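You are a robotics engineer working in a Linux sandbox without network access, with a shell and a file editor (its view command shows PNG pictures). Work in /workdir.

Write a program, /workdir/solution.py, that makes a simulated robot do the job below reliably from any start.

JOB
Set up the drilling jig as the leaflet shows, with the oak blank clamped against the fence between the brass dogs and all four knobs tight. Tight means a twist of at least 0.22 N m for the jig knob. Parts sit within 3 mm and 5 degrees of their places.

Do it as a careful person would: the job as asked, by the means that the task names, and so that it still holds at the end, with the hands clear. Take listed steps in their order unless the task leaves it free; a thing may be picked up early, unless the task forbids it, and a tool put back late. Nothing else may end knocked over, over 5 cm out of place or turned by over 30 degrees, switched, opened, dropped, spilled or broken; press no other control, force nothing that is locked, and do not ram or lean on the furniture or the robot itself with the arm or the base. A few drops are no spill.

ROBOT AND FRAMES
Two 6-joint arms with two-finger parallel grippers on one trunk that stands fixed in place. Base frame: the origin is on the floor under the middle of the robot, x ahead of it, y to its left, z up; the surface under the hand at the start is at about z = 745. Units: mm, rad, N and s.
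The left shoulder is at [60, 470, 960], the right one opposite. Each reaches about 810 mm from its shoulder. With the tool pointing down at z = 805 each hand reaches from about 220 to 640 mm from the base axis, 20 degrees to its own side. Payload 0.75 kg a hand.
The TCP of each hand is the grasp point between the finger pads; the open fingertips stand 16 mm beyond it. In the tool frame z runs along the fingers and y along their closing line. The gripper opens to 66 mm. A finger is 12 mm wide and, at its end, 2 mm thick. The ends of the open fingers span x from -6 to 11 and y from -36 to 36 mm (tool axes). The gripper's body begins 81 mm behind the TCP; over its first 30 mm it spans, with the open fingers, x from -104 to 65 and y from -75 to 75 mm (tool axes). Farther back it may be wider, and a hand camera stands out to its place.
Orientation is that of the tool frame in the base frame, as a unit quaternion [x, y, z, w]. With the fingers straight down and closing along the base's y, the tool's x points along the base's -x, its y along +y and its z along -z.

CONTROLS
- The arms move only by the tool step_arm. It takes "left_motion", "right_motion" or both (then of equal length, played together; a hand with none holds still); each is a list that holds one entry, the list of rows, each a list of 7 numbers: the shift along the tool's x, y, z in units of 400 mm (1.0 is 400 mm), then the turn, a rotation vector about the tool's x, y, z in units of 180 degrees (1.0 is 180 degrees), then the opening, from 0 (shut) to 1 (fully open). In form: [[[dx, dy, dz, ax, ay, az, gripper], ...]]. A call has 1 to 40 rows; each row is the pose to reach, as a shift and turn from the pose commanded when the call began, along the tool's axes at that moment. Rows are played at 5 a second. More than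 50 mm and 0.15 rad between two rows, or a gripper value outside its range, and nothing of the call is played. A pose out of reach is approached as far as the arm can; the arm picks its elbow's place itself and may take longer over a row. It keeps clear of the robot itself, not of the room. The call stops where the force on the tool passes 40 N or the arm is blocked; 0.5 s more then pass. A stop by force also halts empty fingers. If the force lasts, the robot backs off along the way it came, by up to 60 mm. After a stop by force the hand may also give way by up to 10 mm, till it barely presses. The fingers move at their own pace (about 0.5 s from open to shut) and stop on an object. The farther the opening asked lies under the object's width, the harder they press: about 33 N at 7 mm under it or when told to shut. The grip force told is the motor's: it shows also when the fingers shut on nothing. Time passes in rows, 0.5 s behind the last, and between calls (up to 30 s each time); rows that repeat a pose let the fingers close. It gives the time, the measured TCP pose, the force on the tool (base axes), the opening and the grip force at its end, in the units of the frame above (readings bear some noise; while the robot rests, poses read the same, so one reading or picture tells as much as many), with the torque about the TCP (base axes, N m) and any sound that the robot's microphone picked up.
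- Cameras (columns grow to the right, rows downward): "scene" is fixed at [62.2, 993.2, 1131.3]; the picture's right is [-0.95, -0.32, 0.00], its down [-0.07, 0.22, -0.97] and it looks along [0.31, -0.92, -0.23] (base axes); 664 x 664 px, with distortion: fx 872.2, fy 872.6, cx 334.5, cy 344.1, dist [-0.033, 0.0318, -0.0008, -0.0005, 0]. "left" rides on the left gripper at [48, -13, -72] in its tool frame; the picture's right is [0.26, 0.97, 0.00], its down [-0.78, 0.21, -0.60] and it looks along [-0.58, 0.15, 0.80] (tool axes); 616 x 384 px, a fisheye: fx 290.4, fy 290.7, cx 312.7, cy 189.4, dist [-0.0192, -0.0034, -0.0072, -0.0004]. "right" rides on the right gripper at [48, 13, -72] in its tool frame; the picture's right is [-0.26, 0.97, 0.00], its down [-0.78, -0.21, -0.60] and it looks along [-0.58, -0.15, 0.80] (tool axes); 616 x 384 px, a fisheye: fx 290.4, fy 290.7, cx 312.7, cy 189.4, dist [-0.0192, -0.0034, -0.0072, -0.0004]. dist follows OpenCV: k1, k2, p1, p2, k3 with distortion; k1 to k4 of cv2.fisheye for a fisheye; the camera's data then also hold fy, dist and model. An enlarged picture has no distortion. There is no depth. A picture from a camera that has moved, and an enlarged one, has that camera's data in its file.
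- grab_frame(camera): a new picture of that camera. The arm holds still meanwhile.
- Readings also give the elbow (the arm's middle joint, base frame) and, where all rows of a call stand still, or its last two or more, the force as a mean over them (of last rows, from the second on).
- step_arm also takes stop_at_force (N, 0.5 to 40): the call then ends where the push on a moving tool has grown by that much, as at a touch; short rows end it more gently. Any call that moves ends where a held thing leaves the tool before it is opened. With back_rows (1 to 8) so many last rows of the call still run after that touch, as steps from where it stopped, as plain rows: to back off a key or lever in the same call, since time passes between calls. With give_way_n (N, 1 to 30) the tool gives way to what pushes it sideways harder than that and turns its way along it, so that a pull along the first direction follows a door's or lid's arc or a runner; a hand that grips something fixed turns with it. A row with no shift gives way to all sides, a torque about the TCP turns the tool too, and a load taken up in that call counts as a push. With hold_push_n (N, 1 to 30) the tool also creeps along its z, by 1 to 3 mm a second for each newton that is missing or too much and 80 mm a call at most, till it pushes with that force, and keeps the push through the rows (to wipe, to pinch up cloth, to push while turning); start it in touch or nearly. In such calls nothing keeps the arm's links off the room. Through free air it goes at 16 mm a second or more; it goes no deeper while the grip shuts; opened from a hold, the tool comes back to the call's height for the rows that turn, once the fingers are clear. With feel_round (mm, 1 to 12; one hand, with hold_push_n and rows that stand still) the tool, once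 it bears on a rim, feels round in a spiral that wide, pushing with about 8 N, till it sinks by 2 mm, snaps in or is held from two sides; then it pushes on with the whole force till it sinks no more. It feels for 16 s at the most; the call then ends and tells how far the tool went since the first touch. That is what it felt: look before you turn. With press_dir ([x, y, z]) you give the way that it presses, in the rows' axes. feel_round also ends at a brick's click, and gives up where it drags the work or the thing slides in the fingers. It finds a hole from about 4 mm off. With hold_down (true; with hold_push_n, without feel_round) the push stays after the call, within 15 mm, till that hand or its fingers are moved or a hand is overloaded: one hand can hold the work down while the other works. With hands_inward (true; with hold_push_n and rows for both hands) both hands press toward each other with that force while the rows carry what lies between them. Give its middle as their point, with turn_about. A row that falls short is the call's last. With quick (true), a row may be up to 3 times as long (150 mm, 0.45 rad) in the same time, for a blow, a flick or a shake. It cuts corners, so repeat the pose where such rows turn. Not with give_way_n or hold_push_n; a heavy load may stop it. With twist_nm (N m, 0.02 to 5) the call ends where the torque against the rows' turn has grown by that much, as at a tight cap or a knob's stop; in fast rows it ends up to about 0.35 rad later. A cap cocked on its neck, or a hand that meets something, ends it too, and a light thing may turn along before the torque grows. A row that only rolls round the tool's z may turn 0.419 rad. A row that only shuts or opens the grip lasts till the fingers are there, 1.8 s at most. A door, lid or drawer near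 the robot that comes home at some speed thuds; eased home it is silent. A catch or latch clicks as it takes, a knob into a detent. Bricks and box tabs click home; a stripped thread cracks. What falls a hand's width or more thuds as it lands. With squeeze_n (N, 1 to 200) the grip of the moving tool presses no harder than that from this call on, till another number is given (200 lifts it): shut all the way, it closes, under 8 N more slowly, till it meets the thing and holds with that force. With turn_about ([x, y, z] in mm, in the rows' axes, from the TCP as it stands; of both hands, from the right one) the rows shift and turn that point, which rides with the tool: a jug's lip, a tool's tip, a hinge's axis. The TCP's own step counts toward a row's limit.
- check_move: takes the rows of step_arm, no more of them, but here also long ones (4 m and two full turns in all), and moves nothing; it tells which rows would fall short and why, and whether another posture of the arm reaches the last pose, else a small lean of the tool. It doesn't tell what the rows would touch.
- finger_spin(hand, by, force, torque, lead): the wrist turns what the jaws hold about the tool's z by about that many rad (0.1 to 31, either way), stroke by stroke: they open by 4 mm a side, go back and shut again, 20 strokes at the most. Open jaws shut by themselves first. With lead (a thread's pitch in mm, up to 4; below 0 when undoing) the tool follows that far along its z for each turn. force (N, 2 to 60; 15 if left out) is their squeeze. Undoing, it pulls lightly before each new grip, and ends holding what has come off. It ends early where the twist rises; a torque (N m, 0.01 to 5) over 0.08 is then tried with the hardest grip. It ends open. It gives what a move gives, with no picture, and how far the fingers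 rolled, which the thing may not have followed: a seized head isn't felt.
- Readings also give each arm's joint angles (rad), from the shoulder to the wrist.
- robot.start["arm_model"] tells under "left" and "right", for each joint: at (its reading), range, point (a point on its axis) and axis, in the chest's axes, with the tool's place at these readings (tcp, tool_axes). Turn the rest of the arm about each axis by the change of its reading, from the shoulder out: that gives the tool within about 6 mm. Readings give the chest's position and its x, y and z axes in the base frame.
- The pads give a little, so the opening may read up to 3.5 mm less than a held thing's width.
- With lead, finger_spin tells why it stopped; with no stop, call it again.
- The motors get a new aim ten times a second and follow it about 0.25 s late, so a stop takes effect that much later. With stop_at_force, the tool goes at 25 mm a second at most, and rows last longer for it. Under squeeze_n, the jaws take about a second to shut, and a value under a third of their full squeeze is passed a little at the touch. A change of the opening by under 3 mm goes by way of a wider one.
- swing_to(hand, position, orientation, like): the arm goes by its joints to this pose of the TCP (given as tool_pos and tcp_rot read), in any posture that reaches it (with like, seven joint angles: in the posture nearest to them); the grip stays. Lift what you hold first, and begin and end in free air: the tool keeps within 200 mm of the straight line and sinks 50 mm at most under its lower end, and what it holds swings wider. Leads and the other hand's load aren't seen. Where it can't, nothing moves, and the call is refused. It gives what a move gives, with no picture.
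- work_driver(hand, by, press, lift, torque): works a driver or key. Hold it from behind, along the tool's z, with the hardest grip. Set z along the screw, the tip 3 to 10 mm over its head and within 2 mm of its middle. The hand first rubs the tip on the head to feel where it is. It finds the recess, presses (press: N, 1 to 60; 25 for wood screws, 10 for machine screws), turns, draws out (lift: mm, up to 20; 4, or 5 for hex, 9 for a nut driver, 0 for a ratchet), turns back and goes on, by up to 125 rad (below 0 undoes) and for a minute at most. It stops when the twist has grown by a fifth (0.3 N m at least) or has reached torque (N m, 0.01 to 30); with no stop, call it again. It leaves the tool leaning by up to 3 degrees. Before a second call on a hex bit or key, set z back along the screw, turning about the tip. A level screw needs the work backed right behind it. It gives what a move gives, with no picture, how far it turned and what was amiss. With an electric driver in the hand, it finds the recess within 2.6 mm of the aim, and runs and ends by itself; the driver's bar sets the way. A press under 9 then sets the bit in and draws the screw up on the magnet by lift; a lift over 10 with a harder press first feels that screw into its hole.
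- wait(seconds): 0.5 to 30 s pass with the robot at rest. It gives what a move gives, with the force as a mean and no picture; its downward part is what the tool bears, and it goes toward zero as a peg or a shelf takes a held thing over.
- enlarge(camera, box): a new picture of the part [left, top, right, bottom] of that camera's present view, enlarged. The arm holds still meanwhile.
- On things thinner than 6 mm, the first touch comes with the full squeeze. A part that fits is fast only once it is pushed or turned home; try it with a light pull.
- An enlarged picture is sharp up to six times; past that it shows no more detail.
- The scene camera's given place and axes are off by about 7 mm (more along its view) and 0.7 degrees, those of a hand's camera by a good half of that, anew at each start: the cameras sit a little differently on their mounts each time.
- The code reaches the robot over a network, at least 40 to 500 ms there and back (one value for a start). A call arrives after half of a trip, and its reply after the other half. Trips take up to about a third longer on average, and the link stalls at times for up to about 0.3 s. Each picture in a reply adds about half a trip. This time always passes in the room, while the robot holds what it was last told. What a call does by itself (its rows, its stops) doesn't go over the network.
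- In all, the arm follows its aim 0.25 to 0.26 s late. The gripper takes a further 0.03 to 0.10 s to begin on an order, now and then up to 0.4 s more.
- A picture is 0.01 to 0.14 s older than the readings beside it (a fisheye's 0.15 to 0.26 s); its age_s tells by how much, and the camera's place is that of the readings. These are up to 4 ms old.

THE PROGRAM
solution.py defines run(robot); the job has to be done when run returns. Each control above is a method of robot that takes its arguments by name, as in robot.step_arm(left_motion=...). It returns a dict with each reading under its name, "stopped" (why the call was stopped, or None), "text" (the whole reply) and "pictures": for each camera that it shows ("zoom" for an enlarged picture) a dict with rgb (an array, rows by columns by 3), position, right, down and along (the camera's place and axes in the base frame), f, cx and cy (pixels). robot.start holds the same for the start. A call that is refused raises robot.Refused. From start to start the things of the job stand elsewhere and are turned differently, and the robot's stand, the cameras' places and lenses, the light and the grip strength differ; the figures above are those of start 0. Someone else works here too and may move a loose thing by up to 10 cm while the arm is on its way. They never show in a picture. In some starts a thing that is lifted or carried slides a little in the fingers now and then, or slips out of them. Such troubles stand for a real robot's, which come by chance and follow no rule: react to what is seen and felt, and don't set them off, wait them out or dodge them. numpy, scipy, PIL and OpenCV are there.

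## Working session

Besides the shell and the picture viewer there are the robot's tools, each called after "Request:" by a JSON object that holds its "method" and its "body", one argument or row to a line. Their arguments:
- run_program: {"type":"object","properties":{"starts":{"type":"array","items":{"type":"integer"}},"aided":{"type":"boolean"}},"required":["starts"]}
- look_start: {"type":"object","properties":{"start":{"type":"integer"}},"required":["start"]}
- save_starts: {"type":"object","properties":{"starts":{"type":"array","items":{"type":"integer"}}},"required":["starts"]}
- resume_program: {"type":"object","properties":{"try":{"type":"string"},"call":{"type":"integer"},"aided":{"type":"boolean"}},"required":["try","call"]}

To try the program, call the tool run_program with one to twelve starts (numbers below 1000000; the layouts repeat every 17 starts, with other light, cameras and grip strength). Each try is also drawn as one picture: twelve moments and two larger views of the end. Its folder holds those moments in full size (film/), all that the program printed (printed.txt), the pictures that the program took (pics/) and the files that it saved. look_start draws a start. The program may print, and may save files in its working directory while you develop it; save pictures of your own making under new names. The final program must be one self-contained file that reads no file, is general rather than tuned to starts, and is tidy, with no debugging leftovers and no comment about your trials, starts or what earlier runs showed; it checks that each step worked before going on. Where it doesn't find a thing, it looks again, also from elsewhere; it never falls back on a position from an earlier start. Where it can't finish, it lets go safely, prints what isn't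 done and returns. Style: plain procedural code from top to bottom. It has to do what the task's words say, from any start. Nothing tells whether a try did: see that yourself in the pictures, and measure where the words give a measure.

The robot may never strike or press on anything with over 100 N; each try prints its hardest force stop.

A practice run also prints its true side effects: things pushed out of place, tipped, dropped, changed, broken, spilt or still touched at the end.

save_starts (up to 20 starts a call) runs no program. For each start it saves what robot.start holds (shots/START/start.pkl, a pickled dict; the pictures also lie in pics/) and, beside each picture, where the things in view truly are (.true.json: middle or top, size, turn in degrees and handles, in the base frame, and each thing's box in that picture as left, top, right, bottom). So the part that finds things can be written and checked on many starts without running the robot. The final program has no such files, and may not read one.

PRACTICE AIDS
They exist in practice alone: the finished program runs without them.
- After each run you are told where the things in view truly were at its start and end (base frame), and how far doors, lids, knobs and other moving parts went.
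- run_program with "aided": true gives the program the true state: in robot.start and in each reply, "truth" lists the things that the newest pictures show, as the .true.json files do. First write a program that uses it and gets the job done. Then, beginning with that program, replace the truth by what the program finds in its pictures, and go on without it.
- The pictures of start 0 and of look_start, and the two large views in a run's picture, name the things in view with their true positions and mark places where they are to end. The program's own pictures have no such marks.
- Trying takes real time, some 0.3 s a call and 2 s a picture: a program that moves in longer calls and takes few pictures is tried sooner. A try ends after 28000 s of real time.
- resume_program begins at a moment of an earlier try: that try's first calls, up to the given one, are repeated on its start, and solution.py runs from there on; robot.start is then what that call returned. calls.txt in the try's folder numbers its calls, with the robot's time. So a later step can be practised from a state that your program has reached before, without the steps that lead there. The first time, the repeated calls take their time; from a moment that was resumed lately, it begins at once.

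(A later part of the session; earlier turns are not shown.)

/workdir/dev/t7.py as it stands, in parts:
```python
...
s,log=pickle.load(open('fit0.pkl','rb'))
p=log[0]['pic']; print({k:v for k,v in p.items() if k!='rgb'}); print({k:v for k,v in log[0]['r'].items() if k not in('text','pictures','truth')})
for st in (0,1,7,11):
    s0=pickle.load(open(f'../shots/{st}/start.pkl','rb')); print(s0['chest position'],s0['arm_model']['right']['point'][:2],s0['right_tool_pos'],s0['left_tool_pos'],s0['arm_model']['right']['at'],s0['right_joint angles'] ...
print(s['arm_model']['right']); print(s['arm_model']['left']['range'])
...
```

View /workdir/v/a.png

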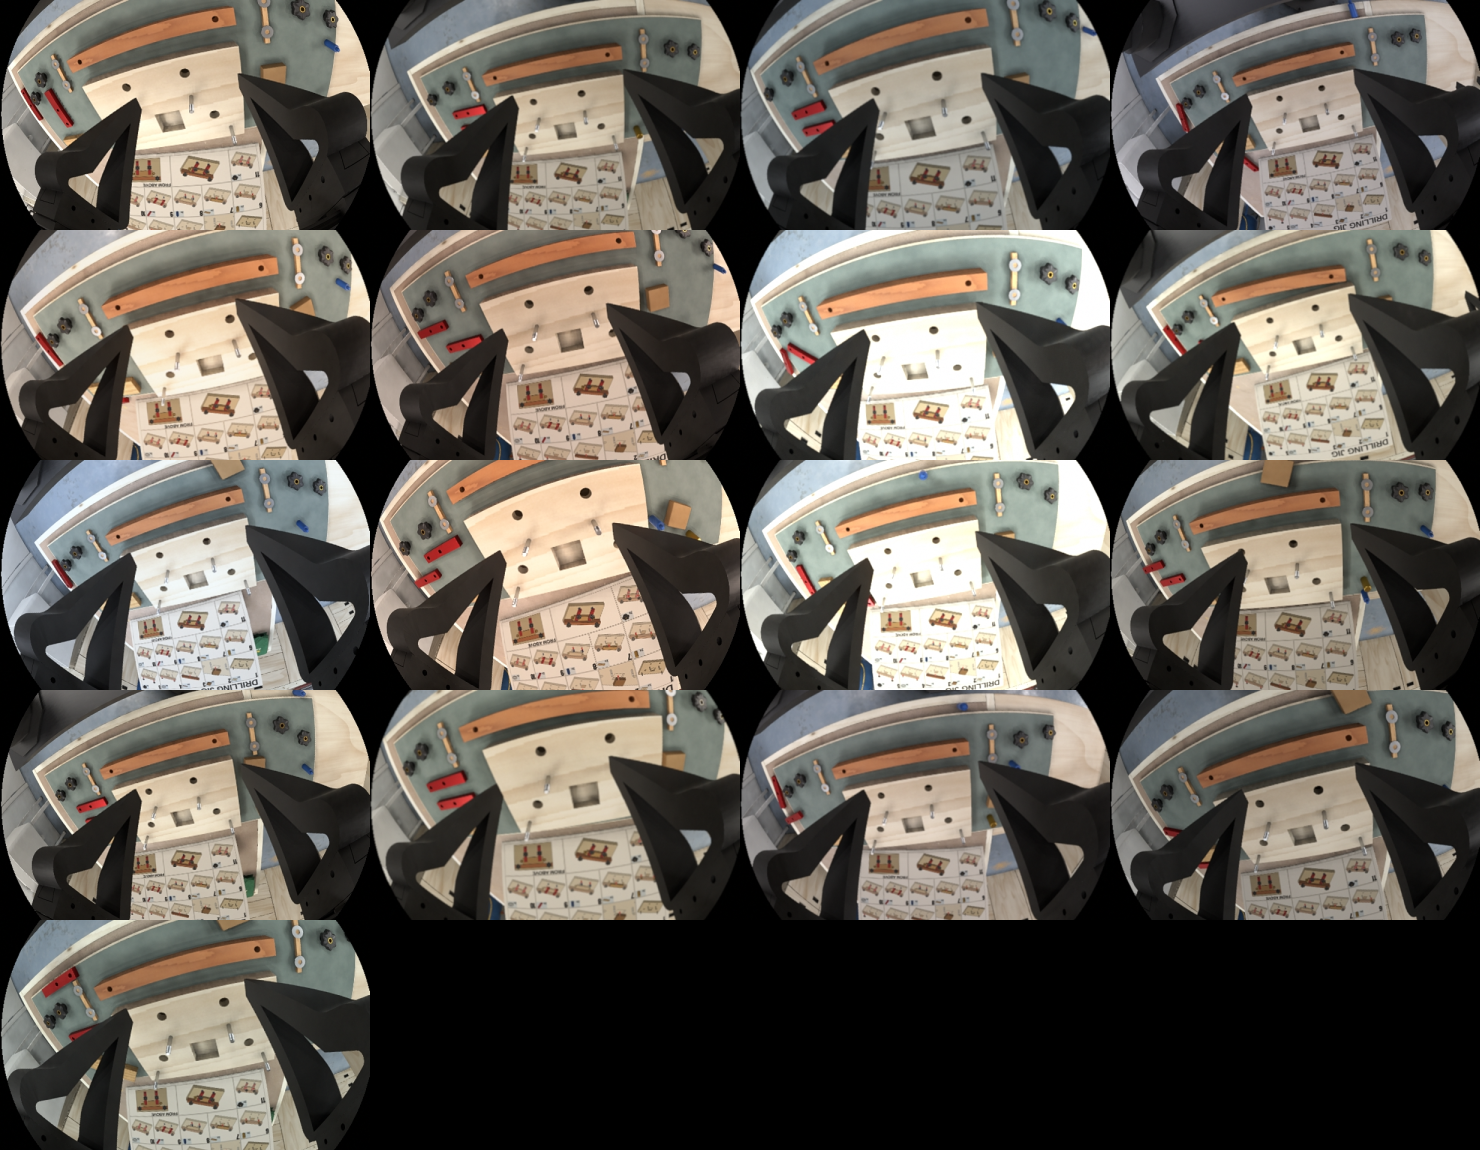

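```bash
mkdir -p /workdir/src; cd /workdir/src; cat > p1.py <<'E'
"""Sets up the drilling jig. Lengths are in mm and angles in rad unless a name says degrees.

The hand cameras find the plate, which also serves as the target on which both arms are
calibrated. Each part is then found, grasped, measured in the hand, put in and checked.
"""
import cv2
import numpy as np
from scipy.spatial.transform import Rotation

X, Y, Z = np.eye(3)
DEG = np.pi / 180
TABLE, MAT = 745.0, 756.0

SHOULDER = {'left': np.array([60.0, 470.0, 959.9]), 'right': np.array([60.0, -470.0, 959.9])}
SIGN = {'left': np.array([-1.0, 1, 1, -1, 1, -1]), 'right': np.ones(6)}
UPPER, BEND, FORE, HAND = 305.86, 0.1957, 300.1, 199.7
JOINTS = [0, 1, 3, 4, 5, 6]
LOW = np.array([-3.05, -1.81, 0.50, -3.05, 0.15, -3.05]) + 0.03
HIGH = np.array([3.05, 1.22, 3.10, 3.05, 2.19, 3.05]) - 0.03
LENS = np.array([48.5, 0.0, -73.0])
FULL_OPENING = 66.0

WORLD = {}
ARMS = {}
PARTS = []


# ---------------------------------------------------------------- geometry

def rot(w):
    return cv2.Rodrigues(np.asarray(w, float))[0]


def turn_of(R):
    return Rotation.from_matrix(R).as_rotvec()


def pose(p=(0, 0, 0), R=None):
    T = np.eye(4)
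    T[:3, 3] = p
    if R is not None:
        T[:3, :3] = R
    return T


def spin(angle, axis=Z):
    return pose(R=rot(angle * axis))


def inv(T):
    return pose(-T[:3, :3].T @ T[:3, 3], T[:3, :3].T)


def apply(T, points):
    return np.asarray(points, float) @ T[:3, :3].T + T[:3, 3]


def twist(d):
    return pose(d[:3], rot(d[3:]))


def gap(A, B):
    """Shift and turn that take pose A to pose B, in base axes."""
    return np.r_[B[:3, 3] - A[:3, 3], turn_of(B[:3, :3] @ A[:3, :3].T)]


def shifted(T, d):
    return pose(d) @ T


def heading(T):
    return np.arctan2(T[1, 0], T[0, 0])


def length(v):
    return float(np.linalg.norm(v))


def wrap(angle, period=2 * np.pi):
    return (angle + period / 2) % period - period / 2


def hand_pose(p, yaw=0.0, tilt=0.0, roll=0.0):
    """The camera looks towards yaw; with tilt the fingers lean that way too."""
    return pose(p, rot(yaw * Z) @ rot((np.pi - tilt) * Y) @ rot(roll * X))


# ---------------------------------------------------------------- arm model

def chain(h, q, jacobian=False):
    base = rot(q[0] * Z)
    fore = base @ rot((q[1] + q[2]) * Y)
    rolled = fore @ rot(q[3] * Z)
    R = rolled @ rot(q[4] * Y) @ rot(q[5] * Z)
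    elbow = SHOULDER[h] + UPPER * base @ rot((q[1] + BEND) * Y)[:, 2]
    wrist = elbow + FORE * fore[:, 2]
    T = pose(wrist + HAND * R[:, 2], R)
    if not jacobian:
        return T
    axes = np.array([Z, base[:, 1], base[:, 1], fore[:, 2], rolled[:, 1], R[:, 2]])
    points = np.array([SHOULDER[h], SHOULDER[h], elbow, wrist, wrist, wrist])
    return T, np.vstack([np.cross(axes, T[:3, 3] - points).T, axes.T])


def about(point, d):
    return pose(point) @ twist(d) @ pose(-point)


def set_errors(h, errors):
    """Errors of an arm: six joint offsets, the place of its base and the mount of its camera."""
    ARMS[h].update(errors=errors, base=about(SHOULDER[h], errors[6:12]), mount=about(LENS, errors[12:]))


def true_pose(h, q=None):
    arm = ARMS[h]
    return arm['base'] @ chain(h, (arm['q'] if q is None else q) + arm['errors'][:6])


def joints_for(h, T, slack=0.0):
    """Joint readings at which the tool truly is at T, or None where the arm does not reach."""
    arm = ARMS[h]
    T = inv(arm['base']) @ T
    w = T[:3, 3] - HAND * T[:3, 2] - SHOULDER[h]
    cosine = (w @ w - UPPER ** 2 - FORE ** 2) / (2 * UPPER * FORE)
    if abs(cosine) >= 1:
        return None
    fold = np.arccos(cosine)
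    swing = np.arctan2(w[1], w[0])
    pitch = np.arctan2(np.hypot(w[0], w[1]), w[2]) - np.arctan2(FORE * np.sin(fold), UPPER + FORE * cosine)
    M = (rot(swing * Z) @ rot((pitch + fold) * Y)).T @ T[:3, :3]
    q = np.array([swing, pitch - BEND, fold + BEND, np.arctan2(M[1, 2], M[0, 2]),
                  np.arccos(np.clip(M[2, 2], -1, 1)), np.arctan2(M[2, 1], -M[2, 0])]) - arm['errors'][:6]
    return q if np.all(q > LOW + slack) and np.all(q < HIGH - slack) else None


# ---------------------------------------------------------------- motion

def note(reply):
    """Keep the readings; the tool's finer position sharpens the rounded joint angles."""
    weight = np.r_[[25.0] * 3, [1200.0] * 3]
    for h, arm in ARMS.items():
        q = np.array(reply[h + '_joint angles'])[JOINTS] * SIGN[h]
        read = pose(reply[h + '_tool_pos'], Rotation.from_quat(reply[h + '_tcp_rot']).as_matrix())
        T, J = chain(h, q, True)
        J = J * weight[:, None]
        arm['q'] = q + np.linalg.solve(J.T @ J + np.eye(6) / 0.0004 ** 2, J.T @ (gap(T, read) * weight))
        arm['width'] = reply[h + '_gripper_width']
    return reply


def begin(robot):
    WORLD.clear()
    PARTS.clear()
    WORLD['robot'] = robot
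    for h in SHOULDER:
        ARMS[h] = dict(command=np.array(robot.start['arm_model'][h]['at'])[JOINTS] * SIGN[h],
                       opening=FULL_OPENING, held=None, sightings=[],
                       lag=np.array([[0, 7, 2, 0, 0, 0], [6, 13, 7, 4, 4, 4]]).T / 1000.0,
                       doubt=np.array([np.diag([0.004, 0.003]) ** 2] * 6))
        set_errors(h, np.zeros(18))
    note(robot.start)


def send(h, commands, openings=None, **options):
    """Play joint commands, one a row; steps too long for a row are divided."""
    arm = ARMS[h]
    openings = np.broadcast_to(arm['opening'] if openings is None else openings, len(commands))
    steps, last, before = [], arm['command'], chain(h, arm['command'])
    for q, opening in zip(commands, openings):
        after = chain(h, q)
        d = gap(before, after)
        count = int(max(length(d[:3]) / 44, length(d[3:]) / 0.14)) + 1
        steps += [(last + (q - last) * (k + 1) / count, opening) for k in range(count)]
        last, before = q, after
    for first in range(0, len(steps), 40):
        origin, rows = inv(chain(h, arm['command'])), []
        for q, opening in steps[first:first + 40]:
            D = origin @ chain(h, q)
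            rows.append(np.r_[D[:3, 3] / 400, turn_of(D[:3, :3]) / np.pi, opening / FULL_OPENING].tolist())
        reply = note(WORLD['robot'].step_arm(**{h + '_motion': [rows]}, **options))
        arm.update(command=q, opening=float(opening))
        if reply['stopped']:
            break
    return reply


def learn_lag(h, way, travelled):
    """Track each joint's sag and its friction band from how far it stays behind its command."""
    arm = ARMS[h]
    for j in np.flatnonzero(way):
        row = np.array([1.0, way[j]])
        doubt = arm['doubt'][j] + np.diag([0.0003 + 0.006 * travelled, 0.0002 + 0.001 * travelled]) ** 2
        gain = doubt @ row / (row @ doubt @ row + 0.0008 ** 2)
        arm['lag'][j] += gain * (arm['command'][j] - arm['q'][j] - row @ arm['lag'][j])
        arm['lag'][j, 1] = np.clip(arm['lag'][j, 1], 0.001, 0.03)
        arm['doubt'][j] = doubt - np.outer(gain, row @ doubt)


def lead(h, start, targets, pace):
    """Commands that take the joints through the targets, each leading by its friction band."""
    lag = ARMS[h]['lag']
    commands, way = [], np.zeros(6)
    for q in targets:
        way = np.where(np.abs(q - start) > 0.0005, np.sign(q - start), 0)
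        d = gap(chain(h, start), chain(h, q))
        count = int(max(length(d[:3]), length(d[3:]) * 260, np.abs(q - start).max() * 130) / pace) + 1
        commands += [start + (q - start) * (k + 1) / count + lag[:, 0] + way * lag[:, 1] for k in range(count)]
        start = q
    return commands, way


def drive(h, targets, pace=35.0, opening=None, free=True, rest=1):
    """Move through joint targets at about pace mm a row. Free: nothing is touched on the way."""
    start = ARMS[h]['q']
    commands, way = lead(h, start, targets, pace)
    reply = send(h, commands + commands[-1:] * rest, opening)
    if free and not reply['stopped']:
        moved = ARMS[h]['q'] - (targets[-2] if len(targets) > 1 else start)
        learn_lag(h, way * (way * moved > 0.0004), min(1.0, length(ARMS[h]['q'] - start)))
    return reply
E
cat > p2.py <<'E'


# ---------------------------------------------------------------- shapes
# A part's frame lies in the middle of its underside, x along its length. An edge point is a
# row of: position, direction, the normals of its two faces and the way out of the part.

def edge_line(a, b, first, second, out, step):
    a, b = np.array(a, float), np.array(b, float)
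    count = max(3, int(length(b - a) / step))
    points = a + (np.arange(count)[:, None] + 0.5) / count * (b - a)
    return np.hstack([points, np.tile(np.r_[(b - a) / length(b - a), first, second, out], (count, 1))])


def edge_ring(centre, radius, face=Z, hole=False, count=20):
    angles = np.arange(count) * 2 * np.pi / count
    radial = np.c_[np.cos(angles), np.sin(angles), 0 * angles]
    faces = np.tile(face, (count, 1))
    rest = (0 * radial, -radial) if hole else (radial, radial + faces)
    return np.hstack([centre + radius * radial, np.cross(Z, radial), faces, *rest])


def edge_box(half_x, half_y, height, step):
    half, rows = np.array([half_x, half_y, height / 2]), []
    for k in range(3):
        i, j = (k + 1) % 3, (k + 2) % 3
        along = np.eye(3)[k] * (half[k] - 1)
        for first in (np.eye(3)[i], -np.eye(3)[i]):
            for second in (np.eye(3)[j], -np.eye(3)[j]):
                middle = height / 2 * Z + (first + second) * (half - 0.15)
                rows.append(edge_line(middle - along, middle + along, first, second, first + second, step))
    return np.vstack(rows)


def edge_rim(centre, half_x, half_y, step, sign):
    corners = np.array(centre) + np.array([[-1, -1, 0], [1, -1, 0], [1, 1, 0], [-1, 1, 0]]) * [half_x, half_y, 0]
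    return np.vstack([edge_line(corners[k], corners[(k + 1) % 4], Z, 0 * Z, sign * out, step)
                      for k, out in enumerate((-Y, X, Y, -X))])


def edge_holes(places, radius, height):
    return [edge_ring(np.array([x, 0, z]), radius, face, True, 12) for x in places for z, face in ((height, Z), (0, -Z))]


def knob_outline():
    angles = np.arange(48) * np.pi / 24
    radius = 18.1 + 2.4 * np.cos(6 * angles)
    points = np.c_[radius * np.cos(angles), radius * np.sin(angles), 0 * angles + 19.0]
    along = np.roll(points, -1, 0) - np.roll(points, 1, 0)
    along /= np.linalg.norm(along, axis=1)[:, None]
    out = np.cross(along, Z)
    return np.hstack([points, along, np.tile(Z, (48, 1)), out, out])


STUDS = [(70, -120, 79), (70, 120, 79), (-22, -55, 75), (-22, 55, 75)]

# edges; rods (x, y, radius, bottom, top) whose outline depends on the view;
# solids (x, y, half length, half width or 0 if round, bottom, top); period of the part's symmetry
SHAPES = {
    'plate': dict(edges=np.vstack([edge_rim((0, 0, 30), 99.85, 149.85, 7, 1), edge_rim((29, 0, 30), 25.6, 25.6, 4, -1)]
                                  + [edge_ring(np.array([x, side * y, 30]), radius, Z, True)
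                                     for x, y, radius in ((30, 90.2, 9.9), (-70, 55, 8.45)) for side in (-1, 1)]),
                  rods=[(x, y, 4, 33, top - 8) for x, y, top in STUDS],
                  solids=[(0, 0, 100, 150, 0, 30)] + [(x, y, 4, 0, 30, top) for x, y, top in STUDS],
                  period=2 * np.pi),
    'insert': dict(edges=edge_box(25, 25, 18, 3), rods=[], solids=[(0, 0, 25, 25, 0, 18)], period=np.pi / 2),
    'fence': dict(edges=np.vstack([edge_box(150, 14, 36, 6)] + edge_holes((-120, 120), 4.5, 36)), rods=[],
                  solids=[(0, 0, 150, 14, 0, 36)], period=np.pi),
    'blank': dict(edges=edge_box(80, 25, 18, 4), rods=[], solids=[(0, 0, 80, 25, 0, 18)], period=np.pi),
    'arm': dict(edges=np.vstack([edge_box(60, 12, 14, 4)] + edge_holes((0, -48), 4.5, 14)), rods=[],
                solids=[(0, 0, 60, 12, 0, 14)], period=2 * np.pi),
    'dog': dict(edges=np.vstack([edge_ring(39.3 * Z, 8.9), edge_ring(0.7 * Z, 8.9, -Z)]), rods=[(0, 0, 9.5, 3, 37)],
                solids=[(0, 0, 9.5, 0, 0, 40)], period=0),
    'post': dict(edges=np.vstack([edge_ring(36 * Z, 7.9), edge_ring(0.3 * Z, 7.7, -Z), edge_ring(44.7 * Z, 3.6, count=10)]),
                 rods=[(0, 0, 8, 2, 34), (0, 0, 4, 38, 44)], solids=[(0, 0, 8, 0, 0, 36), (0, 0, 4, 0, 36, 45)], period=0),
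    'washer': dict(edges=np.vstack([edge_ring(2 * Z, 12, count=32), edge_ring(0 * Z, 12, -Z, count=32)] + edge_holes((0,), 4.3, 2)),
                   rods=[], solids=[(0, 0, 12, 0, 0, 2)], period=0),
    'knob': dict(edges=np.vstack([knob_outline(), edge_ring(23 * Z, 5.5, Z, True, 24), edge_ring(23 * Z, 4.1, Z, True, 16),
                                  edge_ring(0 * Z, 11, -Z)]),
                 rods=[(0, 0, 11, 1, 9)], solids=[(0, 0, 11, 0, 0, 10), (0, 0, 20.5, 0, 10, 23)], period=np.pi / 3),
}

# cross-sections of a finger in the tool frame: z, least x, greatest x, inner and outer y beyond half the opening
FINGER = np.array([[16, -2.5, 7.8, 0, 2], [0, -9.5, 12, 0.5, 10], [-27, -21, 19, 3, 23],
                   [-41, -27, 28, 4, 28], [-62, -27, 28, 4, 28]], float)


def outline(kind, eye):
    """The edge points of a part that face an eye (in the part's frame), and which are on its silhouette."""
    rows = [SHAPES[kind]['edges']]
    for x, y, radius, bottom, top in SHAPES[kind]['rods']:
        towards = np.array([eye[0] - x, eye[1] - y, 0])
        if length(towards) > radius + 1:
            for side in (-1, 1):
                out = rot(side * np.arccos(radius / length(towards)) * Z) @ towards / length(towards)
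                foot = np.array([x, y, 0]) + radius * out
                rows.append(edge_line(foot + bottom * Z, foot + top * Z, towards / length(towards), 0 * Z, out, 2.5))
    rows = np.vstack(rows)
    sight = eye - rows[:, :3]
    sight /= np.linalg.norm(sight, axis=1)[:, None]
    first, second = (sight * rows[:, 6:9]).sum(1), (sight * rows[:, 9:12]).sum(1)
    seen = np.maximum(first, second) > 0.08
    return rows[seen], (np.minimum(first, second) <= 0.0)[seen]


def shadowed(points, eye, things):
    """Which points the eye cannot see behind the solids of the given (kind, pose) pairs."""
    hidden = np.zeros(len(points), bool)
    for kind, T in things:
        local = inv(T)
        origin = apply(local, eye)
        ray = apply(local, points) - origin + 1e-9
        for x, y, half_x, half_y, bottom, top in SHAPES[kind]['solids']:
            reach = np.array([half_x, half_y or half_x]) + 0.7
            a = (np.r_[[x, y] - reach, bottom + 0.4] - origin) / ray
            b = (np.r_[[x, y] + reach, top - 0.4] - origin) / ray
            enter, leave = np.minimum(a, b).max(1), np.maximum(a, b).min(1)
            hidden |= (enter < leave) & (enter < 0.99) & (leave > 0)
    return hidden


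# ---------------------------------------------------------------- pictures

def project(view, points):
    Q = apply(inv(view['camera']), points)
    radius = np.hypot(Q[..., 0], Q[..., 1]) + 1e-9
    angle = np.arctan2(radius, Q[..., 2])
    square, k = np.minimum(angle * angle, 1.5), view['dist']
    scale = angle * (1 + square * (k[0] + square * (k[1] + square * (k[2] + square * k[3])))) / radius
    return np.stack([Q[..., 0] * scale * view['f'] + view['cx'], Q[..., 1] * scale * view['fy'] + view['cy']], -1)


def sample(image, uv, outside=0):
    uv = np.asarray(uv, np.float32)
    if uv.ndim == 2:
        return sample(image, uv[None], outside)[0]
    return cv2.remap(image, uv[..., 0], uv[..., 1], cv2.INTER_LINEAR, borderValue=outside)


def aim_view(view):
    view['tool'] = true_pose(view['hand'], view['q'])
    view['camera'] = view['tool'] @ ARMS[view['hand']]['mount'] @ view['lens']


def make_view(h, picture):
    """A picture with its camera's calibrated pose and a mask of the pixels that show the room."""
    arm = ARMS[h]
    view = {key: picture[key] for key in ('rgb', 'f', 'fy', 'cx', 'cy', 'dist')}
    axes = Rotation.from_matrix(np.array([picture['right'], picture['down'], picture['along']]).T).as_matrix()
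    view.update(hand=h, q=arm['q'], width=arm['width'], lens=inv(chain(h, arm['q'])) @ pose(picture['position'], axes))
    aim_view(view)
    dark = (cv2.GaussianBlur(view['rgb'], (0, 0), 1).max(2) < 66).astype(np.uint8)
    labels = cv2.connectedComponents(cv2.morphologyEx(dark, cv2.MORPH_OPEN, np.ones((3, 3), np.uint8)))[1]
    border = np.unique(np.r_[labels[-1], labels[:, 0], labels[:, -1]])
    blocked = np.isin(labels, border[border > 0]).astype(np.uint8)
    view['clear'] = 1 - cv2.dilate(blocked, np.ones((7, 7), np.uint8))
    return view


def look(h):
    reply = note(WORLD['robot'].grab_frame(camera=h))
    return make_view(h, reply['pictures'][h])


def likeness(view, kind):
    """For each pixel, from 0 to 1, how well its colour suits a kind of part."""
    image = cv2.GaussianBlur(view['rgb'], (0, 0), 0.8).astype(np.float32)
    if kind == 'plate':
        pale = image.min(2)
        level = np.percentile(pale[view['clear'] > 0], 88)
        return np.clip((pale / level - 0.66) / 0.2, 0, 1).astype(np.float32)


def edge_offsets(image, mask, uv, normal, reach, signed):
    """How far along its normal each edge point lies from the nearest strong edge of the picture."""
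    steps = np.arange(-reach - 1.5, reach + 1.51, 0.5)
    line = uv[:, None] + steps[None, :, None] * normal[:, None]
    along = np.c_[-normal[:, 1], normal[:, 0]][:, None]
    profile = (sample(image, line - along) + sample(image, line) + sample(image, line + along)) / 3
    change = profile[:, :-4] - profile[:, 4:]
    strength = np.maximum(change, 0) * 60 if signed else np.linalg.norm(change, axis=2) / 2
    middle, steps = strength[:, 1:-1], steps[3:-3]
    peak = (middle >= strength[:, :-2]) & (middle > strength[:, 2:]) & (sample(mask, line[:, 3:-3]) > 0)
    score = peak * np.minimum(middle, 40) * np.exp(-(steps / reach) ** 2)
    best, rows = score.argmax(1), np.arange(len(uv))
    a, b, c = (strength[rows, best + k] for k in range(3))
    return steps[best] + 0.25 * (a - c) / np.minimum(a - 2 * b + c, -1e-6), (score.max(1) > 0) & (b > 5)


def edge_terms(kind, T, view, reach, others, colour):
    """Offsets of a part's edges in one view, and their derivatives by a twist in the part's frame."""
    eye = view['camera'][:3, 3]
    rows, rim = outline(kind, apply(inv(T), eye))
    rows = rows if colour is None else rows[rim]
    points = apply(T, rows[:, :3])
    uv = project(view, points)
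    keep = (sample(view['clear'], uv) > 0) & (uv.min(1) > 3) & np.all(uv < np.array(view['clear'].shape[::-1]) - 4, 1)
    keep &= ~shadowed(points, eye, others)
    if not keep.any():
        return np.zeros((0, 6)), np.zeros(0), np.zeros(0, bool), len(rows)
    total, rows, points, uv = len(rows), rows[keep], points[keep], uv[keep]
    slope = np.stack([(project(view, points + 0.1 * T[:3, k]) - uv) / 0.1 for k in range(3)], 2)
    along, out = (np.einsum('nij,nj->ni', slope, rows[:, k:k + 3]) for k in (3, 12))
    normal = np.c_[-along[:, 1], along[:, 0]] / (np.linalg.norm(along, axis=1)[:, None] + 1e-9)
    normal *= np.where((normal * out).sum(1) < 0, -1, 1)[:, None]
    pull = np.einsum('ni,nij->nj', normal, slope)
    image = view['rgb'].astype(np.float32) if colour is None else colour
    offsets, found = edge_offsets(image, view['clear'], uv, normal, reach, colour is not None)
    return np.hstack([pull, np.cross(rows[:, :3], pull)]), offsets, found, total


def fit(kind, start, views, spread, reaches, others=(), frame=None, by_colour=0):
    """Fit a part's edges to the views. Spread: how far (mm, degrees) it may lie from the start, in
    the axes of frame (the base's by default). The first by_colour rounds use the colour's outline."""
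    axes = start[:3, :3] if frame is None else frame[:3, :3].T @ start[:3, :3]
    prior = np.kron(np.eye(2), axes) / (np.array(spread) * [1, 1, 1, DEG, DEG, DEG])[:, None]
    prior = prior.T @ prior
    colours = [likeness(view, kind) if by_colour else None for view in views]
    T = start
    for k, reach in enumerate(reaches):
        terms = [edge_terms(kind, T, view, reach, others, colour if k < by_colour else None)
                 for view, colour in zip(views, colours)]
        J, offsets, found = (np.concatenate([term[n] for term in terms]) for n in range(3))
        away = inv(start) @ T
        away, d = np.r_[away[:3, 3], turn_of(away[:3, :3])], np.zeros(6)
        for width in (1.0, 0.5, 0.3, 0.25, 0.25):
            weight = found / (1 + ((offsets - J @ d) / (width * reach)) ** 2) ** 2 / (0.3 * reach) ** 2
            information = J.T @ (J * weight[:, None])
            d = np.linalg.solve(information + prior, J.T @ (weight * offsets) - prior @ away)
        T = T @ twist(d)
    good = int((found & (np.abs(offsets - J @ d) < 0.9)).sum())
    return dict(pose=T, good=good, match=good / max(len(found), 1), seen=len(found) / max(sum(t[3] for t in terms), 1),
                information=information, doubt=np.sqrt(np.diag(np.linalg.inv(information + prior))))


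def from_above(views, kind, z, low, high, cell):
    """A map of the colour's likeness on the level z, averaged over the views, and how often each cell is seen."""
    xs, ys = np.meshgrid(np.arange(low[0], high[0], cell), np.arange(low[1], high[1], cell))
    points = np.stack([xs, ys, 0 * xs + z], -1)
    total, count = np.zeros(xs.shape, np.float32), np.zeros(xs.shape, np.float32)
    for view in views:
        uv = project(view, points)
        sight = view['camera'][:3, 3] - points
        weight = sample(view['clear'], uv) * (sight[..., 2] / np.linalg.norm(sight, axis=2)) ** 4
        total += weight * sample(likeness(view, kind), uv)
        count += weight
    return total / np.maximum(count, 1e-6), count


def footprint(half_x, half_y, yaw, cell, rim):
    """A kernel that averages over a rectangle (or disc) and subtracts the mean of a rim around it."""
    size = int((np.hypot(half_x, half_y) + 1.5 * rim) / cell) + 1
    xs, ys = np.meshgrid(*[np.arange(-size, size + 1) * cell] * 2)
    u, v = xs * np.cos(yaw) + ys * np.sin(yaw), ys * np.cos(yaw) - xs * np.sin(yaw)
    beyond = np.maximum(np.abs(u) - half_x, np.abs(v) - half_y) if half_y else np.hypot(u, v) - half_x
    inside, around = (beyond < 0) & (beyond > -2 * rim), (beyond > 0.2 * rim) & (beyond < 1.2 * rim)
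    return (inside / inside.sum() - 0.7 * around / around.sum()).astype(np.float32)


def peaks(image, half_x, half_y, yaws, low, cell, rim, most, least):
    """The best places (score, x, y, yaw) for a footprint in a map."""
    scores = np.array([cv2.filter2D(image, -1, footprint(half_x, half_y, yaw, cell, rim), borderType=cv2.BORDER_CONSTANT)
                       for yaw in yaws])
    best, found = scores.max(0), []
    while len(found) < most and best.max() > least:
        row, column = np.unravel_index(best.argmax(), best.shape)
        found.append((float(best[row, column]), low[0] + column * cell, low[1] + row * cell, yaws[scores[:, row, column].argmax()]))
        cv2.circle(best, (int(column), int(row)), int(max(0.6 * half_x, 20) / cell), -1.0, -1)
    return found


def search_plate(view, others=()):
    """Find the plate anywhere in a view, also with a camera that is some degrees off."""
    low, high = (250, -650), (800, 350)
    pale, count = from_above([view], 'plate', MAT + 30, low, high, 5)
    pale = np.where(count > 0.02, pale, 0.5).astype(np.float32)
    fits = []
    for _, x, y, yaw in peaks(pale, 100, 150, np.arange(-36, 37, 6) * DEG, low, 5, 22, 4, 0.2):
        for dx, dy in ((0, 0), (15, 0), (-15, 0), (30, 0), (-30, 0), (0, 20), (0, -20)):
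            start = pose([x + dx, y + dy, MAT], rot(yaw * Z))
            fits.append(fit('plate', start, [view], (40, 40, 20, 4, 4, 8), (24, 18, 14, 10, 7, 5, 4, 3, 2, 2), others, by_colour=5))
            if fits[-1]['match'] > 0.7 and fits[-1]['good'] > 120:
                return fits[-1]
    best = max(fits, key=lambda f: f['good'], default=None)
    return best if best and best['match'] > 0.55 and best['good'] > 70 else None
E
cat > build.sh <<'E'
#!/bin/bash
cd /workdir/src; cat p[0-9].py > /workdir/dev/core.py
E
chmod +x build.sh; ./build.sh; cd ../dev; cat > dv.py <<'E'
import pickle,json,glob,numpy as np,cv2,time
from PIL import Image
import core; from core import *
np.set_printoptions(suppress=True,linewidth=200,precision=2)
def truth(st):
    seen={}
    for f in glob.glob(f'/workdir/shots/{st%17}/pics/*.true.json'):
        d=json.load(open(f)); L=d if isinstance(d,list) else d.get('things',d)
        for t in L: seen[(t['name'],tuple(t['centre']))]=t
    return list(seen.values())
def big(view,scale=2): return cv2.resize(view['rgb'],None,fx=scale,fy=scale,interpolation=cv2.INTER_CUBIC)
def dots(im,view,P,col=(0,255,0)):
    scale=im.shape[1]/616
    for u,v in (project(view,P)+.5)*scale-.5:
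        if abs(u)<9000 and abs(v)<9000: cv2.circle(im,(int(round(u)),int(round(v))),1 if scale>2.5 else 0,col,-1)
    return im
def overlay(im,view,kind,T,col=(0,255,0)):
    rows,_=outline(kind,apply(inv(T),view['camera'][:3,3])); return dots(im,view,apply(T,rows[:,:3]),col)
def crop(view,things,centre,half=60,scale=4):
    im=big(view,scale)
    for k,(kind,T) in enumerate(things): overlay(im,view,kind,T,[(0,255,0),(255,0,255),(0,255,255)][k%3])
    u,v=project(view,np.array(centre,float)); u=int(np.clip(u,half,616-half)); v=int(np.clip(v,half,384-half))
    return im[(v-half)*scale:(v+half)*scale,(u-half)*scale:(u+half)*scale]
def sheet(ims,cols,name='a'):
    H=max(i.shape[0] for i in ims);W=max(i.shape[1] for i in ims)
    ims=[np.pad(i,((0,H-i.shape[0]),(0,W-i.shape[1]),(0,0))) for i in ims]; ims+=[ims[0]*0]*(-len(ims)%cols)
    Image.fromarray(np.vstack([np.hstack(ims[i:i+cols]) for i in range(0,len(ims),cols)])).save(f'/workdir/v/{name}.png')
class Fake:
    def __init__(s,start): s.start=start
E
cat > t8.py <<'E'
from dv import *
for st in range(17):
    s=pickle.load(open(f'../shots/{st}/start.pkl','rb')); begin(Fake(s))
    pl=[t for t in truth(st) if 'plate' in t['name']][0]
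    o=[]
    for h in ('right','left'):
        v=make_view(h,s['pictures'][h]); t=time.time(); f=search_plate(v)
        o.append('none %.1fs'%(time.time()-t) if f is None else '%s %s g%d m%.2f %.1fs'%(np.round(f['pose'][:3,3]-[*pl['centre'][:2],756]),np.round(turn_of(f['pose'][:3,:3])/DEG),f['good'],f['match'],time.time()-t))
    print(st,' | '.join(o))
E
python t8.py
```

```text
0 [ -6. -11. -12.] [ 0.  3. -1.] g271 m0.96 0.1s | none 1.3s
1 [ 6. 14.  6.] [ 2. -2. -2.] g333 m0.94 0.1s | none 1.5s
2 [10. -5.  3.] [-1. -2. -0.] g309 m0.96 0.1s | [ 17.  31. -16.] [3. 1. 4.] g125 m0.99 0.1s
3 [20.  0.  7.] [-1. -3.  1.] g340 m0.96 0.1s | [-5.  4.  1.] [ 0.  0. -2.] g281 m0.96 0.1s
4 [-1. -6. -3.] [-1.  1.  2.] g288 m0.90 0.1s | none 1.2s
5 [ 4. -7. -3.] [-0.  0.  0.] g297 m0.96 0.1s | [ -7.  11. -15.] [ 2. -0. -1.] g211 m1.00 0.1s
6 [-11. -22.  -0.] [ 0.  1. -5.] g235 m0.66 1.5s | [ 4. -5. -7.] [ 1. -1. -1.] g115 m0.97 1.3s
7 [-19.  10.  -6.] [1. 3. 3.] g336 m0.94 0.1s | [  0.  10. -11.] [ 2. -0. -0.] g132 m0.96 0.1s
8 [-20.  17. -10.] [1. 4. 5.] g334 m0.95 0.1s | none 1.5s
9 [-9.  1. -1.] [-0.  2.  4.] g301 m0.94 0.1s | none 1.3s
10 [-15. -30.  -7.] [-2.  3. -2.] g285 m0.78 0.1s | [-25.  -2. -15.] [ 2.  1. -4.] g135 m0.97 0.1s
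11 [-17. -12.  -5.] [ 1.  1. -5.] g267 m0.96 0.1s | none 1.4s
12 [14.  0.  4.] [-1. -1.  1.] g347 m0.98 0.1s | [-5. -1.  2.] [-0.  1.  1.] g126 m0.97 0.1s
13 [-7. -8. -0.] [ 0.  2. -1.] g264 m0.96 0.1s | [-0. -7. 13.] [-2.  2.  4.] g276 m0.99 0.1s
14 [  4. -42.  15.] [-3. -2. -6.] g338 m0.94 0.1s | [ 3.  7. -9.] [ 3. -2. -3.] g101 m0.99 1.4s
15 [9. 8. 8.] [-0. -2.  2.] g298 m0.98 0.1s | none 1.5s
16 [-17.  10.  -1.] [1. 2. 2.] g324 m0.97 0.1s | [ 7. -2. -6.] [ 0. -2. -1.] g214 m0.98 0.1s
```

```bash
cd /workdir/src; cat > p3.py <<'E'


# ---------------------------------------------------------------- clearance and travel

MAP_LOW, MAP_SIZE = np.array([50, -950]), (1700, 900)


def block(low, high, step):
    """Points on the faces of a box."""
    grid = np.stack(np.meshgrid(*[np.linspace(a, b, int((b - a) / step) + 2) for a, b in zip(low, high)]), -1).reshape(-1, 3)
    return grid[np.any(np.isclose(grid, low) | np.isclose(grid, high), 1)]


def finger_points():
    slices = []
    for z in np.r_[np.arange(16, -30, -2.0), np.arange(-30, -63, -4.0)]:
        x0, x1, y0, y1 = (np.interp(-z, -FINGER[:, 0], FINGER[:, k]) for k in range(1, 5))
        ring = block((x0, y0, 0), (x1, y1, 9), 4)
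        slices.append(ring[np.isclose(ring[:, 2], 3)] * [1, 1, 0] + z * Z)
    return np.vstack(slices)


ONE_FINGER = finger_points()
BODY = np.vstack([block((-22, -75, -111), (22, 75, -68), 10), block((22, -26, -111), (65, 26, -81), 9),
                  block((38, -25, -90), (60, 25, -68), 7), block((-104, -30, -125), (-22, 30, -81), 10),
                  block((-38, -40, -240), (38, 40, -111), 14)])


def fingers(opening):
    one = ONE_FINGER + opening / 2 * Y
    return np.vstack([one, one * [1, -1, 1]])


def solid_corners(solid):
    x, y, half_x, half_y, bottom, top = solid
    if half_y:
        rim = np.array([[-1, -1], [1, -1], [1, 1], [-1, 1]]) * [half_x, half_y]
    else:
        rim = half_x * np.c_[np.cos(np.arange(16) * np.pi / 8), np.sin(np.arange(16) * np.pi / 8)]
    return np.vstack([np.c_[rim + [x, y], np.full(len(rim), z)] for z in (bottom, top)])


def part_points(kind):
    shape = SHAPES[kind]
    return np.vstack([shape['edges'][:, :3]] + [solid_corners(solid) for solid in shape['solids']])


def things(*left_out):
    """Kind and pose of the plate and of every part that lies somewhere known."""
    return [(p['kind'], p['pose']) for p in [WORLD['plate']] + PARTS
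            if p['pose'] is not None and not any(p is other for other in left_out)]


def raise_map(heights, corners, z):
    hull = cv2.convexHull((corners[:, :2] - MAP_LOW).astype(np.float32))[:, 0]
    x0, y0 = np.maximum(hull.min(0).astype(int) - 1, 0)
    x1, y1 = np.maximum(hull.max(0).astype(int) + 2, 0)
    window = heights[y0:y1, x0:x1]
    if window.size:
        inside = np.zeros(window.shape, np.uint8)
        cv2.fillConvexPoly(inside, np.round((hull - [x0, y0]) * 16).astype(np.int32), 1, shift=4)
        np.maximum(window, inside * np.float32(z), out=window)


def height_map(items):
    """How high the room reaches over each square millimetre, with the given things in it."""
    heights = np.full(MAP_SIZE, TABLE, np.float32)
    heights[:, :170 - MAP_LOW[0]] = 840
    (x0, y0), (x1, y1) = WORLD['mat']
    raise_map(heights, np.array([[x0, y0], [x1, y0], [x1, y1], [x0, y1]]), MAT)
    for rise in range(0, 280, 10):
        foot, middle = x1 + 15 + 0.55 * rise, (y0 + y1) / 2
        raise_map(heights, np.array([[x, middle + y] for x in (foot, foot + 200) for y in (-230, 230)]), TABLE + rise + 10)
    for kind, T in items:
        for solid in SHAPES[kind]['solids']:
            corners = apply(T, solid_corners(solid))
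            raise_map(heights, corners, corners[:, 2].max())
    return heights


def widened(heights, margin):
    return cv2.dilate(heights, cv2.getStructuringElement(cv2.MORPH_ELLIPSE, (2 * margin + 1,) * 2))


def headroom(heights, points):
    cells = np.clip(np.round(points[:, :2] - MAP_LOW).astype(int), 0, np.array(MAP_SIZE[::-1]) - 1)
    return float((points[:, 2] - heights[cells[:, 1], cells[:, 0]]).min())


def joints_near(h, T):
    """Joints for T, or for the nearest pose towards the shoulder that the arm reaches."""
    back = (SHOULDER[h] - T[:3, 3]) * [1, 1, 0]
    for distance in (0, 4, 8, 14, 20, 30, 45):
        q = joints_for(h, shifted(T, back / length(back) * distance))
        if q is not None:
            return q
    return None


def moving_points(h):
    arm = ARMS[h]
    points = [fingers(arm['opening'])[::4], BODY[::2]]
    if arm['held']:
        points.append(apply(arm['held']['grip'], part_points(arm['held']['kind'])))
    return np.vstack(points)


def travel(h, goal, opening=None):
    """Rise as far as the way needs, swing across by the joints and sink onto the goal pose."""
    arm, other = ARMS[h], 'left' if h == 'right' else 'right'
    if not ARMS[other].get('parked'):
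        park(other)
    arm['parked'] = False
    return cross(h, goal, opening)


def cross(h, goal, opening=None):
    arm = ARMS[h]
    heights, points, start = widened(height_map(things()), 12), moving_points(h), true_pose(h)
    last, route = joints_near(h, goal), None
    if last is None:
        return False
    lowest = min(start[2, 3], goal[2, 3])
    for level in lowest + np.arange(0, 260, 15):
        up, down = (joints_near(h, shifted(T, max(level - T[2, 3], 0) * Z)) for T in (start, goal))
        if up is None or down is None:
            continue
        route = [up, down, last]
        count = int(np.abs(down - up).max() / 0.04) + 2
        if all(headroom(heights, apply(true_pose(h, up + (down - up) * s), points)) > 14 for s in np.linspace(0, 1, count)):
            break
    route = [q for q, before in zip(route or [last], [arm['q']] + (route or [])) if np.abs(q - before).max() > 0.002]
    if not route:
        return True
    return not drive(h, route, 26.0 if arm['held'] else 38.0, opening)['stopped']


def park(h):
    side = np.sign(SHOULDER[h][1])
    cross(h, hand_pose([300, side * 440, 990], -side * 10 * DEG))
    ARMS[h]['parked'] = True


# ---------------------------------------------------------------- calibration

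def viewpoint(h, target, distance, yaw, tilt, roll=0.0):
    """The tool pose from which the camera sees the target in the free space above the fingers."""
    T = hand_pose(target, yaw, tilt, roll)
    side = 13 * np.sign(-SHOULDER[h][1])
    return T @ pose(-(LENS + side * Y) - distance * np.array([-0.33, -side * 0.007, 0.94]))


def bearing(h, point):
    return np.arctan2(point[1] - SHOULDER[h][1], point[0] - SHOULDER[h][0])


def add_sighting(view, found):
    relative = inv(view['camera']) @ found['pose']
    back = inv(relative)
    carry = np.block([[back[:3, :3], np.cross(back[:3, 3], back[:3, :3].T).T], [np.zeros((3, 3)), back[:3, :3]]])
    noise = carry @ np.diag([0.15] * 3 + [0.0005] * 3) ** 2 @ carry.T
    covariance = np.linalg.inv(found['information'] + np.diag([1e-4] * 3 + [1.0] * 3)) + noise
    ARMS[view['hand']]['sightings'].append((view['q'], view['lens'] @ relative, np.linalg.cholesky(np.linalg.inv(covariance)).T))


def solve_errors():
    """Find the errors of both arms, and the plate's place, that explain all sightings of the plate."""
    scale = np.array([0.04] * 6 + [4.0] * 3 + [0.007] * 3 + [5.0] * 3 + [0.007] * 3)
    plate = WORLD['plate']

    def residuals(x):
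        plate['pose'] = pose([x[0], x[1], MAT], rot(x[2] * Z))
        back, rows = inv(plate['pose']), [x[3:]]
        for h, errors in zip(ARMS, x[3:].reshape(2, 18)):
            set_errors(h, errors * scale)
            for q, relative, root in ARMS[h]['sightings']:
                D = back @ true_pose(h, q) @ ARMS[h]['mount'] @ relative
                row = root @ np.r_[D[:3, 3], cv2.Rodrigues(D[:3, :3])[0].ravel()]
                rows.append(row)
        return np.concatenate(rows)

    x = np.concatenate([[*plate['pose'][:2, 3], heading(plate['pose'])]] + [arm['errors'] / scale for arm in ARMS.values()])
    for _ in range(3):
        r = residuals(x)
        J = np.array([(residuals(x + 1e-3 * e) - r) / 1e-3 for e in np.eye(len(x))]).T
        x = x - np.linalg.lstsq(J, r, rcond=None)[0]
    return np.linalg.norm(residuals(x)[36:].reshape(-1, 6), axis=1)


def calibration_poses(h, count):
    """Reachable, clear and widely differing poses from which an arm's camera sees the plate."""
    random = np.random.default_rng(1)
    centre = apply(WORLD['plate']['pose'], [0, 0, 30])
    heights, points = widened(height_map(things()), 25), moving_points(h)
    options = []
    for _ in range(2500):
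        target = centre + random.uniform([-50, -70, 0], [30, 70, 0])
        T = viewpoint(h, target, random.uniform(190, 380), bearing(h, centre) + random.uniform(-100, 100) * DEG,
                      random.uniform(-30, 48) * DEG, random.uniform(-28, 28) * DEG)
        q = joints_for(h, T, 0.08)
        if q is not None and 900 < T[2, 3] < 1060 and T[0, 3] > 260 and abs(q[3]) < 1.2 and headroom(heights, apply(T, points)) > 55:
            options.append((q, T))
    weight, chosen = np.array([3, 2, 1.5, 1.2, 1.5, 0.8]), [ARMS[h]['q']]
    poses = []
    while options and len(poses) < count:
        q, T = options.pop(int(np.argmax([min(length((q - c) * weight) for c in chosen) for q, _ in options])))
        chosen.append(q)
        poses.append((q, T))
    return poses


def calibrate(h, count):
    arm, views = ARMS[h], []
    poses = calibration_poses(h, count)
    while poses:
        travel(h, poses.pop(int(np.argmin([np.abs(q - arm['q']).max() for q, _ in poses])))[1])
        view = look(h)
        found = fit('plate', WORLD['plate']['pose'], [view], (15, 15, 15, 3, 3, 3), (16, 10, 6, 4, 3, 2, 2), by_colour=3)
        if found['match'] < 0.7:
            found = search_plate(view)
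        if found and found['good'] > 60:
            add_sighting(view, found)
            misfit = solve_errors()
            print(h, found['good'], round(found['match'], 2), np.round(misfit.max(), 1))
        views.append(view)
    return views


def inspect(h, target, distance, yaw=0.0):
    """Go where the camera sees the target from about that far, as steeply as the reach allows, and look."""
    heights, points = widened(height_map(things()), 12), moving_points(h)
    for tilt in (-15, -5, 5, 15, 25, 35, 45):
        for turn in (0, 0.5, 1):
            T = viewpoint(h, target, distance, yaw + turn * wrap(bearing(h, target) - yaw), tilt * DEG)
            if joints_for(h, T, 0.03) is not None and headroom(heights, apply(T, points)) > 20:
                travel(h, T)
                return look(h)
    return None


def nearer_hand(point):
    return 'left' if point[1] > 0 else 'right'
E
./build.sh; cat > /workdir/dev/wrap.py <<'E'
import pickle, time, numpy as np
class Proxy:
    "counts calls and keeps a log for development"
    def __init__(s,robot,n=0): s.r=robot; s.start=robot.start; s.Refused=robot.Refused; s.n=n; s.log=[]; s.truth=None
    def __getattr__(s,name):
        f=getattr(s.r,name)
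        def g(**kw):
            import core
            t=time.time(); r=f(**kw); s.n+=1
            if r.get('truth'): s.truth=r['truth']
            s.log.append(dict(n=s.n,name=name,dt=time.time()-t,rows=len((kw.get('left_motion') or kw.get('right_motion') or [[]])[0]),r={k:v for k,v in r.items() if k not in('pictures',)}))
            if r.get('stopped'): print('#',s.n,'STOPPED',r['stopped'])
            return r
        return g
def save(name):
    import core
    rb=core.WORLD.pop('robot'); pickle.dump((rb.n,core.WORLD,core.ARMS,core.PARTS),open(name+'.pkl','wb')); core.WORLD['robot']=rb
def load(path,robot=None):
    import core
    n,W,A,P=pickle.load(open(path,'rb'))
    core.WORLD.clear(); core.WORLD.update(W); core.ARMS.clear(); core.ARMS.update(A); core.PARTS[:]=P
    if robot is not None: core.WORLD['robot']=Proxy(robot,n); core.note(robot.start)
    return n
E
cat > /workdir/solution.py <<'E'
import sys; sys.path.insert(0,'/workdir/dev')
import io, contextlib, time, pickle
from core import *
import wrap as W
np.set_printoptions(suppress=True,linewidth=200,precision=2)
def run(robot):
  t0=time.time()
  with open('out.txt','w',buffering=1) as f, contextlib.redirect_stdout(f):
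    rb=W.Proxy(robot); begin(rb)
    v=make_view('right',robot.start['pictures']['right']); found=search_plate(v)
    WORLD['plate']=dict(kind='plate',pose=found['pose']); add_sighting(v,found); solve_errors()
    c=WORLD['plate']['pose'][:2,3]; WORLD['mat']=np.array([c+[-220,-400],c+[110,400]])
    views=calibrate('right',10)+calibrate('left',9)
    c=WORLD['plate']['pose'][:2,3]; WORLD['mat']=np.array([c+[-220,-400],c+[110,400]])
    for dx,dy in ((80,300),(-70,300),(-220,300),(-200,60),(-200,-80),(-220,-340),(-70,-380),(80,-340)):
        p=np.r_[c+[dx,dy],MAT]; v=inspect(nearer_hand(p),p,290); print(p,v is not None)
        if v: views.append(v)
    for v in views: aim_view(v)
    WORLD['views']=views; W.save('survey'); pickle.dump(rb.log,open('calls.pkl','wb'))
  print(WORLD['plate']['pose'][:2,3],heading(WORLD['plate']['pose'])/DEG,solve_errors().max(),time.time()-t0)
E
```

```text
(no output)
```

Request:
{"method": "run_program", "body": {
  "starts": [0]
}}

```text
start 0: the program crashed; ended at 7 s after 3 calls; force stops 0; side effects: none; picture: runs/008_start0/film.png
truly, at the start (base frame, mm): drilling jig plate middle [470.0, -170.0, 796.0], turned -90.0 degrees; square insert middle [450.0, 50.0, 765.0], turned -90.0 degrees; cherry fence middle [320.0, -170.0, 774.0], turned -90.0 degrees; oak blank middle [535.0, -450.0, 765.0], turned -90.0 degrees; brass dog middle [535.0, 40.0, 776.0], turned -90.0 degrees; blue heel post middle [388.0, 193.0, 778.0], turned 73.0 degrees; red clamp arm middle [410.0, -458.0, 763.0], turned 90.0 degrees; brass dog middle [535.0, 100.0, 776.0], turned -90.0 degrees; blue heel post middle [528.0, 165.0, 778.0], turned 71.0 degrees; red clamp arm middle [367.0, -590.0, 752.0], turned -90.0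 degrees; wide washer middle [358.0, 40.0, 765.0], turned -90.0 degrees; wide washer middle [358.0, -380.0, 765.0], turned -90.0 degrees; wide washer middle [302.0, 40.0, 765.0], turned -90.0 degrees; wide washer middle [302.0, -380.0, 765.0], turned -90.0 degrees; jig knob middle [315.0, 110.0, 767.0], turned -90.0 degrees; jig knob middle [315.0, -450.0, 767.0], turned -90.0 degrees
truly, at the end (base frame, mm): drilling jig plate middle [470.0, -170.0, 796.0], turned -90.0 degrees; square insert middle [450.0, 50.0, 765.0], turned -90.0 degrees; cherry fence middle [320.0, -170.0, 774.0], turned -90.0 degrees; oak blank middle [535.0, -450.0, 765.0], turned -90.0 degrees; brass dog middle [535.0, 40.0, 776.0], turned -90.0 degrees; blue heel post middle [388.0, 193.0, 778.0], turned 73.0 degrees; red clamp arm middle [410.0, -458.0, 763.0], turned 90.0 degrees; brass dog middle [535.0, 100.0, 776.0], turned -90.0 degrees; blue heel post middle [528.0, 165.0, 778.0], turned 71.0 degrees; red clamp arm middle [367.0, -590.0, 752.0], turned -90.0 degrees; wide washer middle [358.0, 40.0, 765.0], turned -90.0 degrees; wide washer middle [358.0, -380.0, 765.0], turned -90.0 degrees; wide washer middle [302.0, 40.0, 765.0], turned -90.0 degrees; wide washer middle [302.0, -380.0, 765.0], turned -90.0 degrees; jig knob middle [315.0, 110.0, 767.0], turned -90.0 degrees; jig knob middle [315.0, -450.0, 767.0], turned -90.0 degrees
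Traceback (most recent call last):
  File "solution.py", line 13, in run
    views=calibrate('right',10)+calibrate('left',9)
          ~~~~~~~~~^^^^^^^^^^^^
  File "/workdir/dev/core.py", line 721, in calibrate
    view = look(h)
  File "/workdir/dev/core.py", line 380, in look
    reply = note(WORLD['robot'].grab_frame(camera=h))
  File "/workdir/dev/core.py", line 142, in note
    q = np.array(reply[h + '_joint angles'])[JOINTS] * SIGN[h]
                 ~~~~~^^^^^^^^^^^^^^^^^^^^^
KeyError: 'left_joint angles'
```

```bash
cd /workdir/src; python - <<'E'
s=open('p2.py').read()
s=s.replace("""    view.update(hand=h, q=arm['q'], width=arm['width'], lens=inv(chain(h, arm['q'])) @ pose(picture['position'], axes))
""","""    T, J = chain(h, arm['q'], True)
    lens = arm.setdefault('lens', inv(T) @ pose(picture['position'], axes))
    arm['q'] = arm['q'] + np.linalg.solve(J, gap(T, pose(picture['position'], axes) @ inv(lens)))
    view.update(hand=h, q=arm['q'], width=arm['width'])
""").replace("ARMS[view['hand']]['mount'] @ view['lens']","ARMS[view['hand']]['mount'] @ ARMS[view['hand']]['lens']")
s=s.replace("""    reply = note(WORLD['robot'].grab_frame(camera=h))
    return make_view(h, reply['pictures'][h])""","""    return make_view(h, WORLD['robot'].grab_frame(camera=h)['pictures'][h])""")
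open('p2.py','w').write(s)
s=open('p3.py').read()
s=s.replace("""    ARMS[view['hand']]['sightings'].append((view['q'], view['lens'] @ relative,""","""    arm = ARMS[view['hand']]
    arm['sightings'].append((view['q'], arm['lens'] @ relative,""")
open('p3.py','w').write(s)
E
./build.sh; sed -i "s/    v=make_view('right',robot/    make_view('left',robot.start['pictures']['left']); v=make_view('right',robot/" ../solution.py
```

```text
(no output)
```

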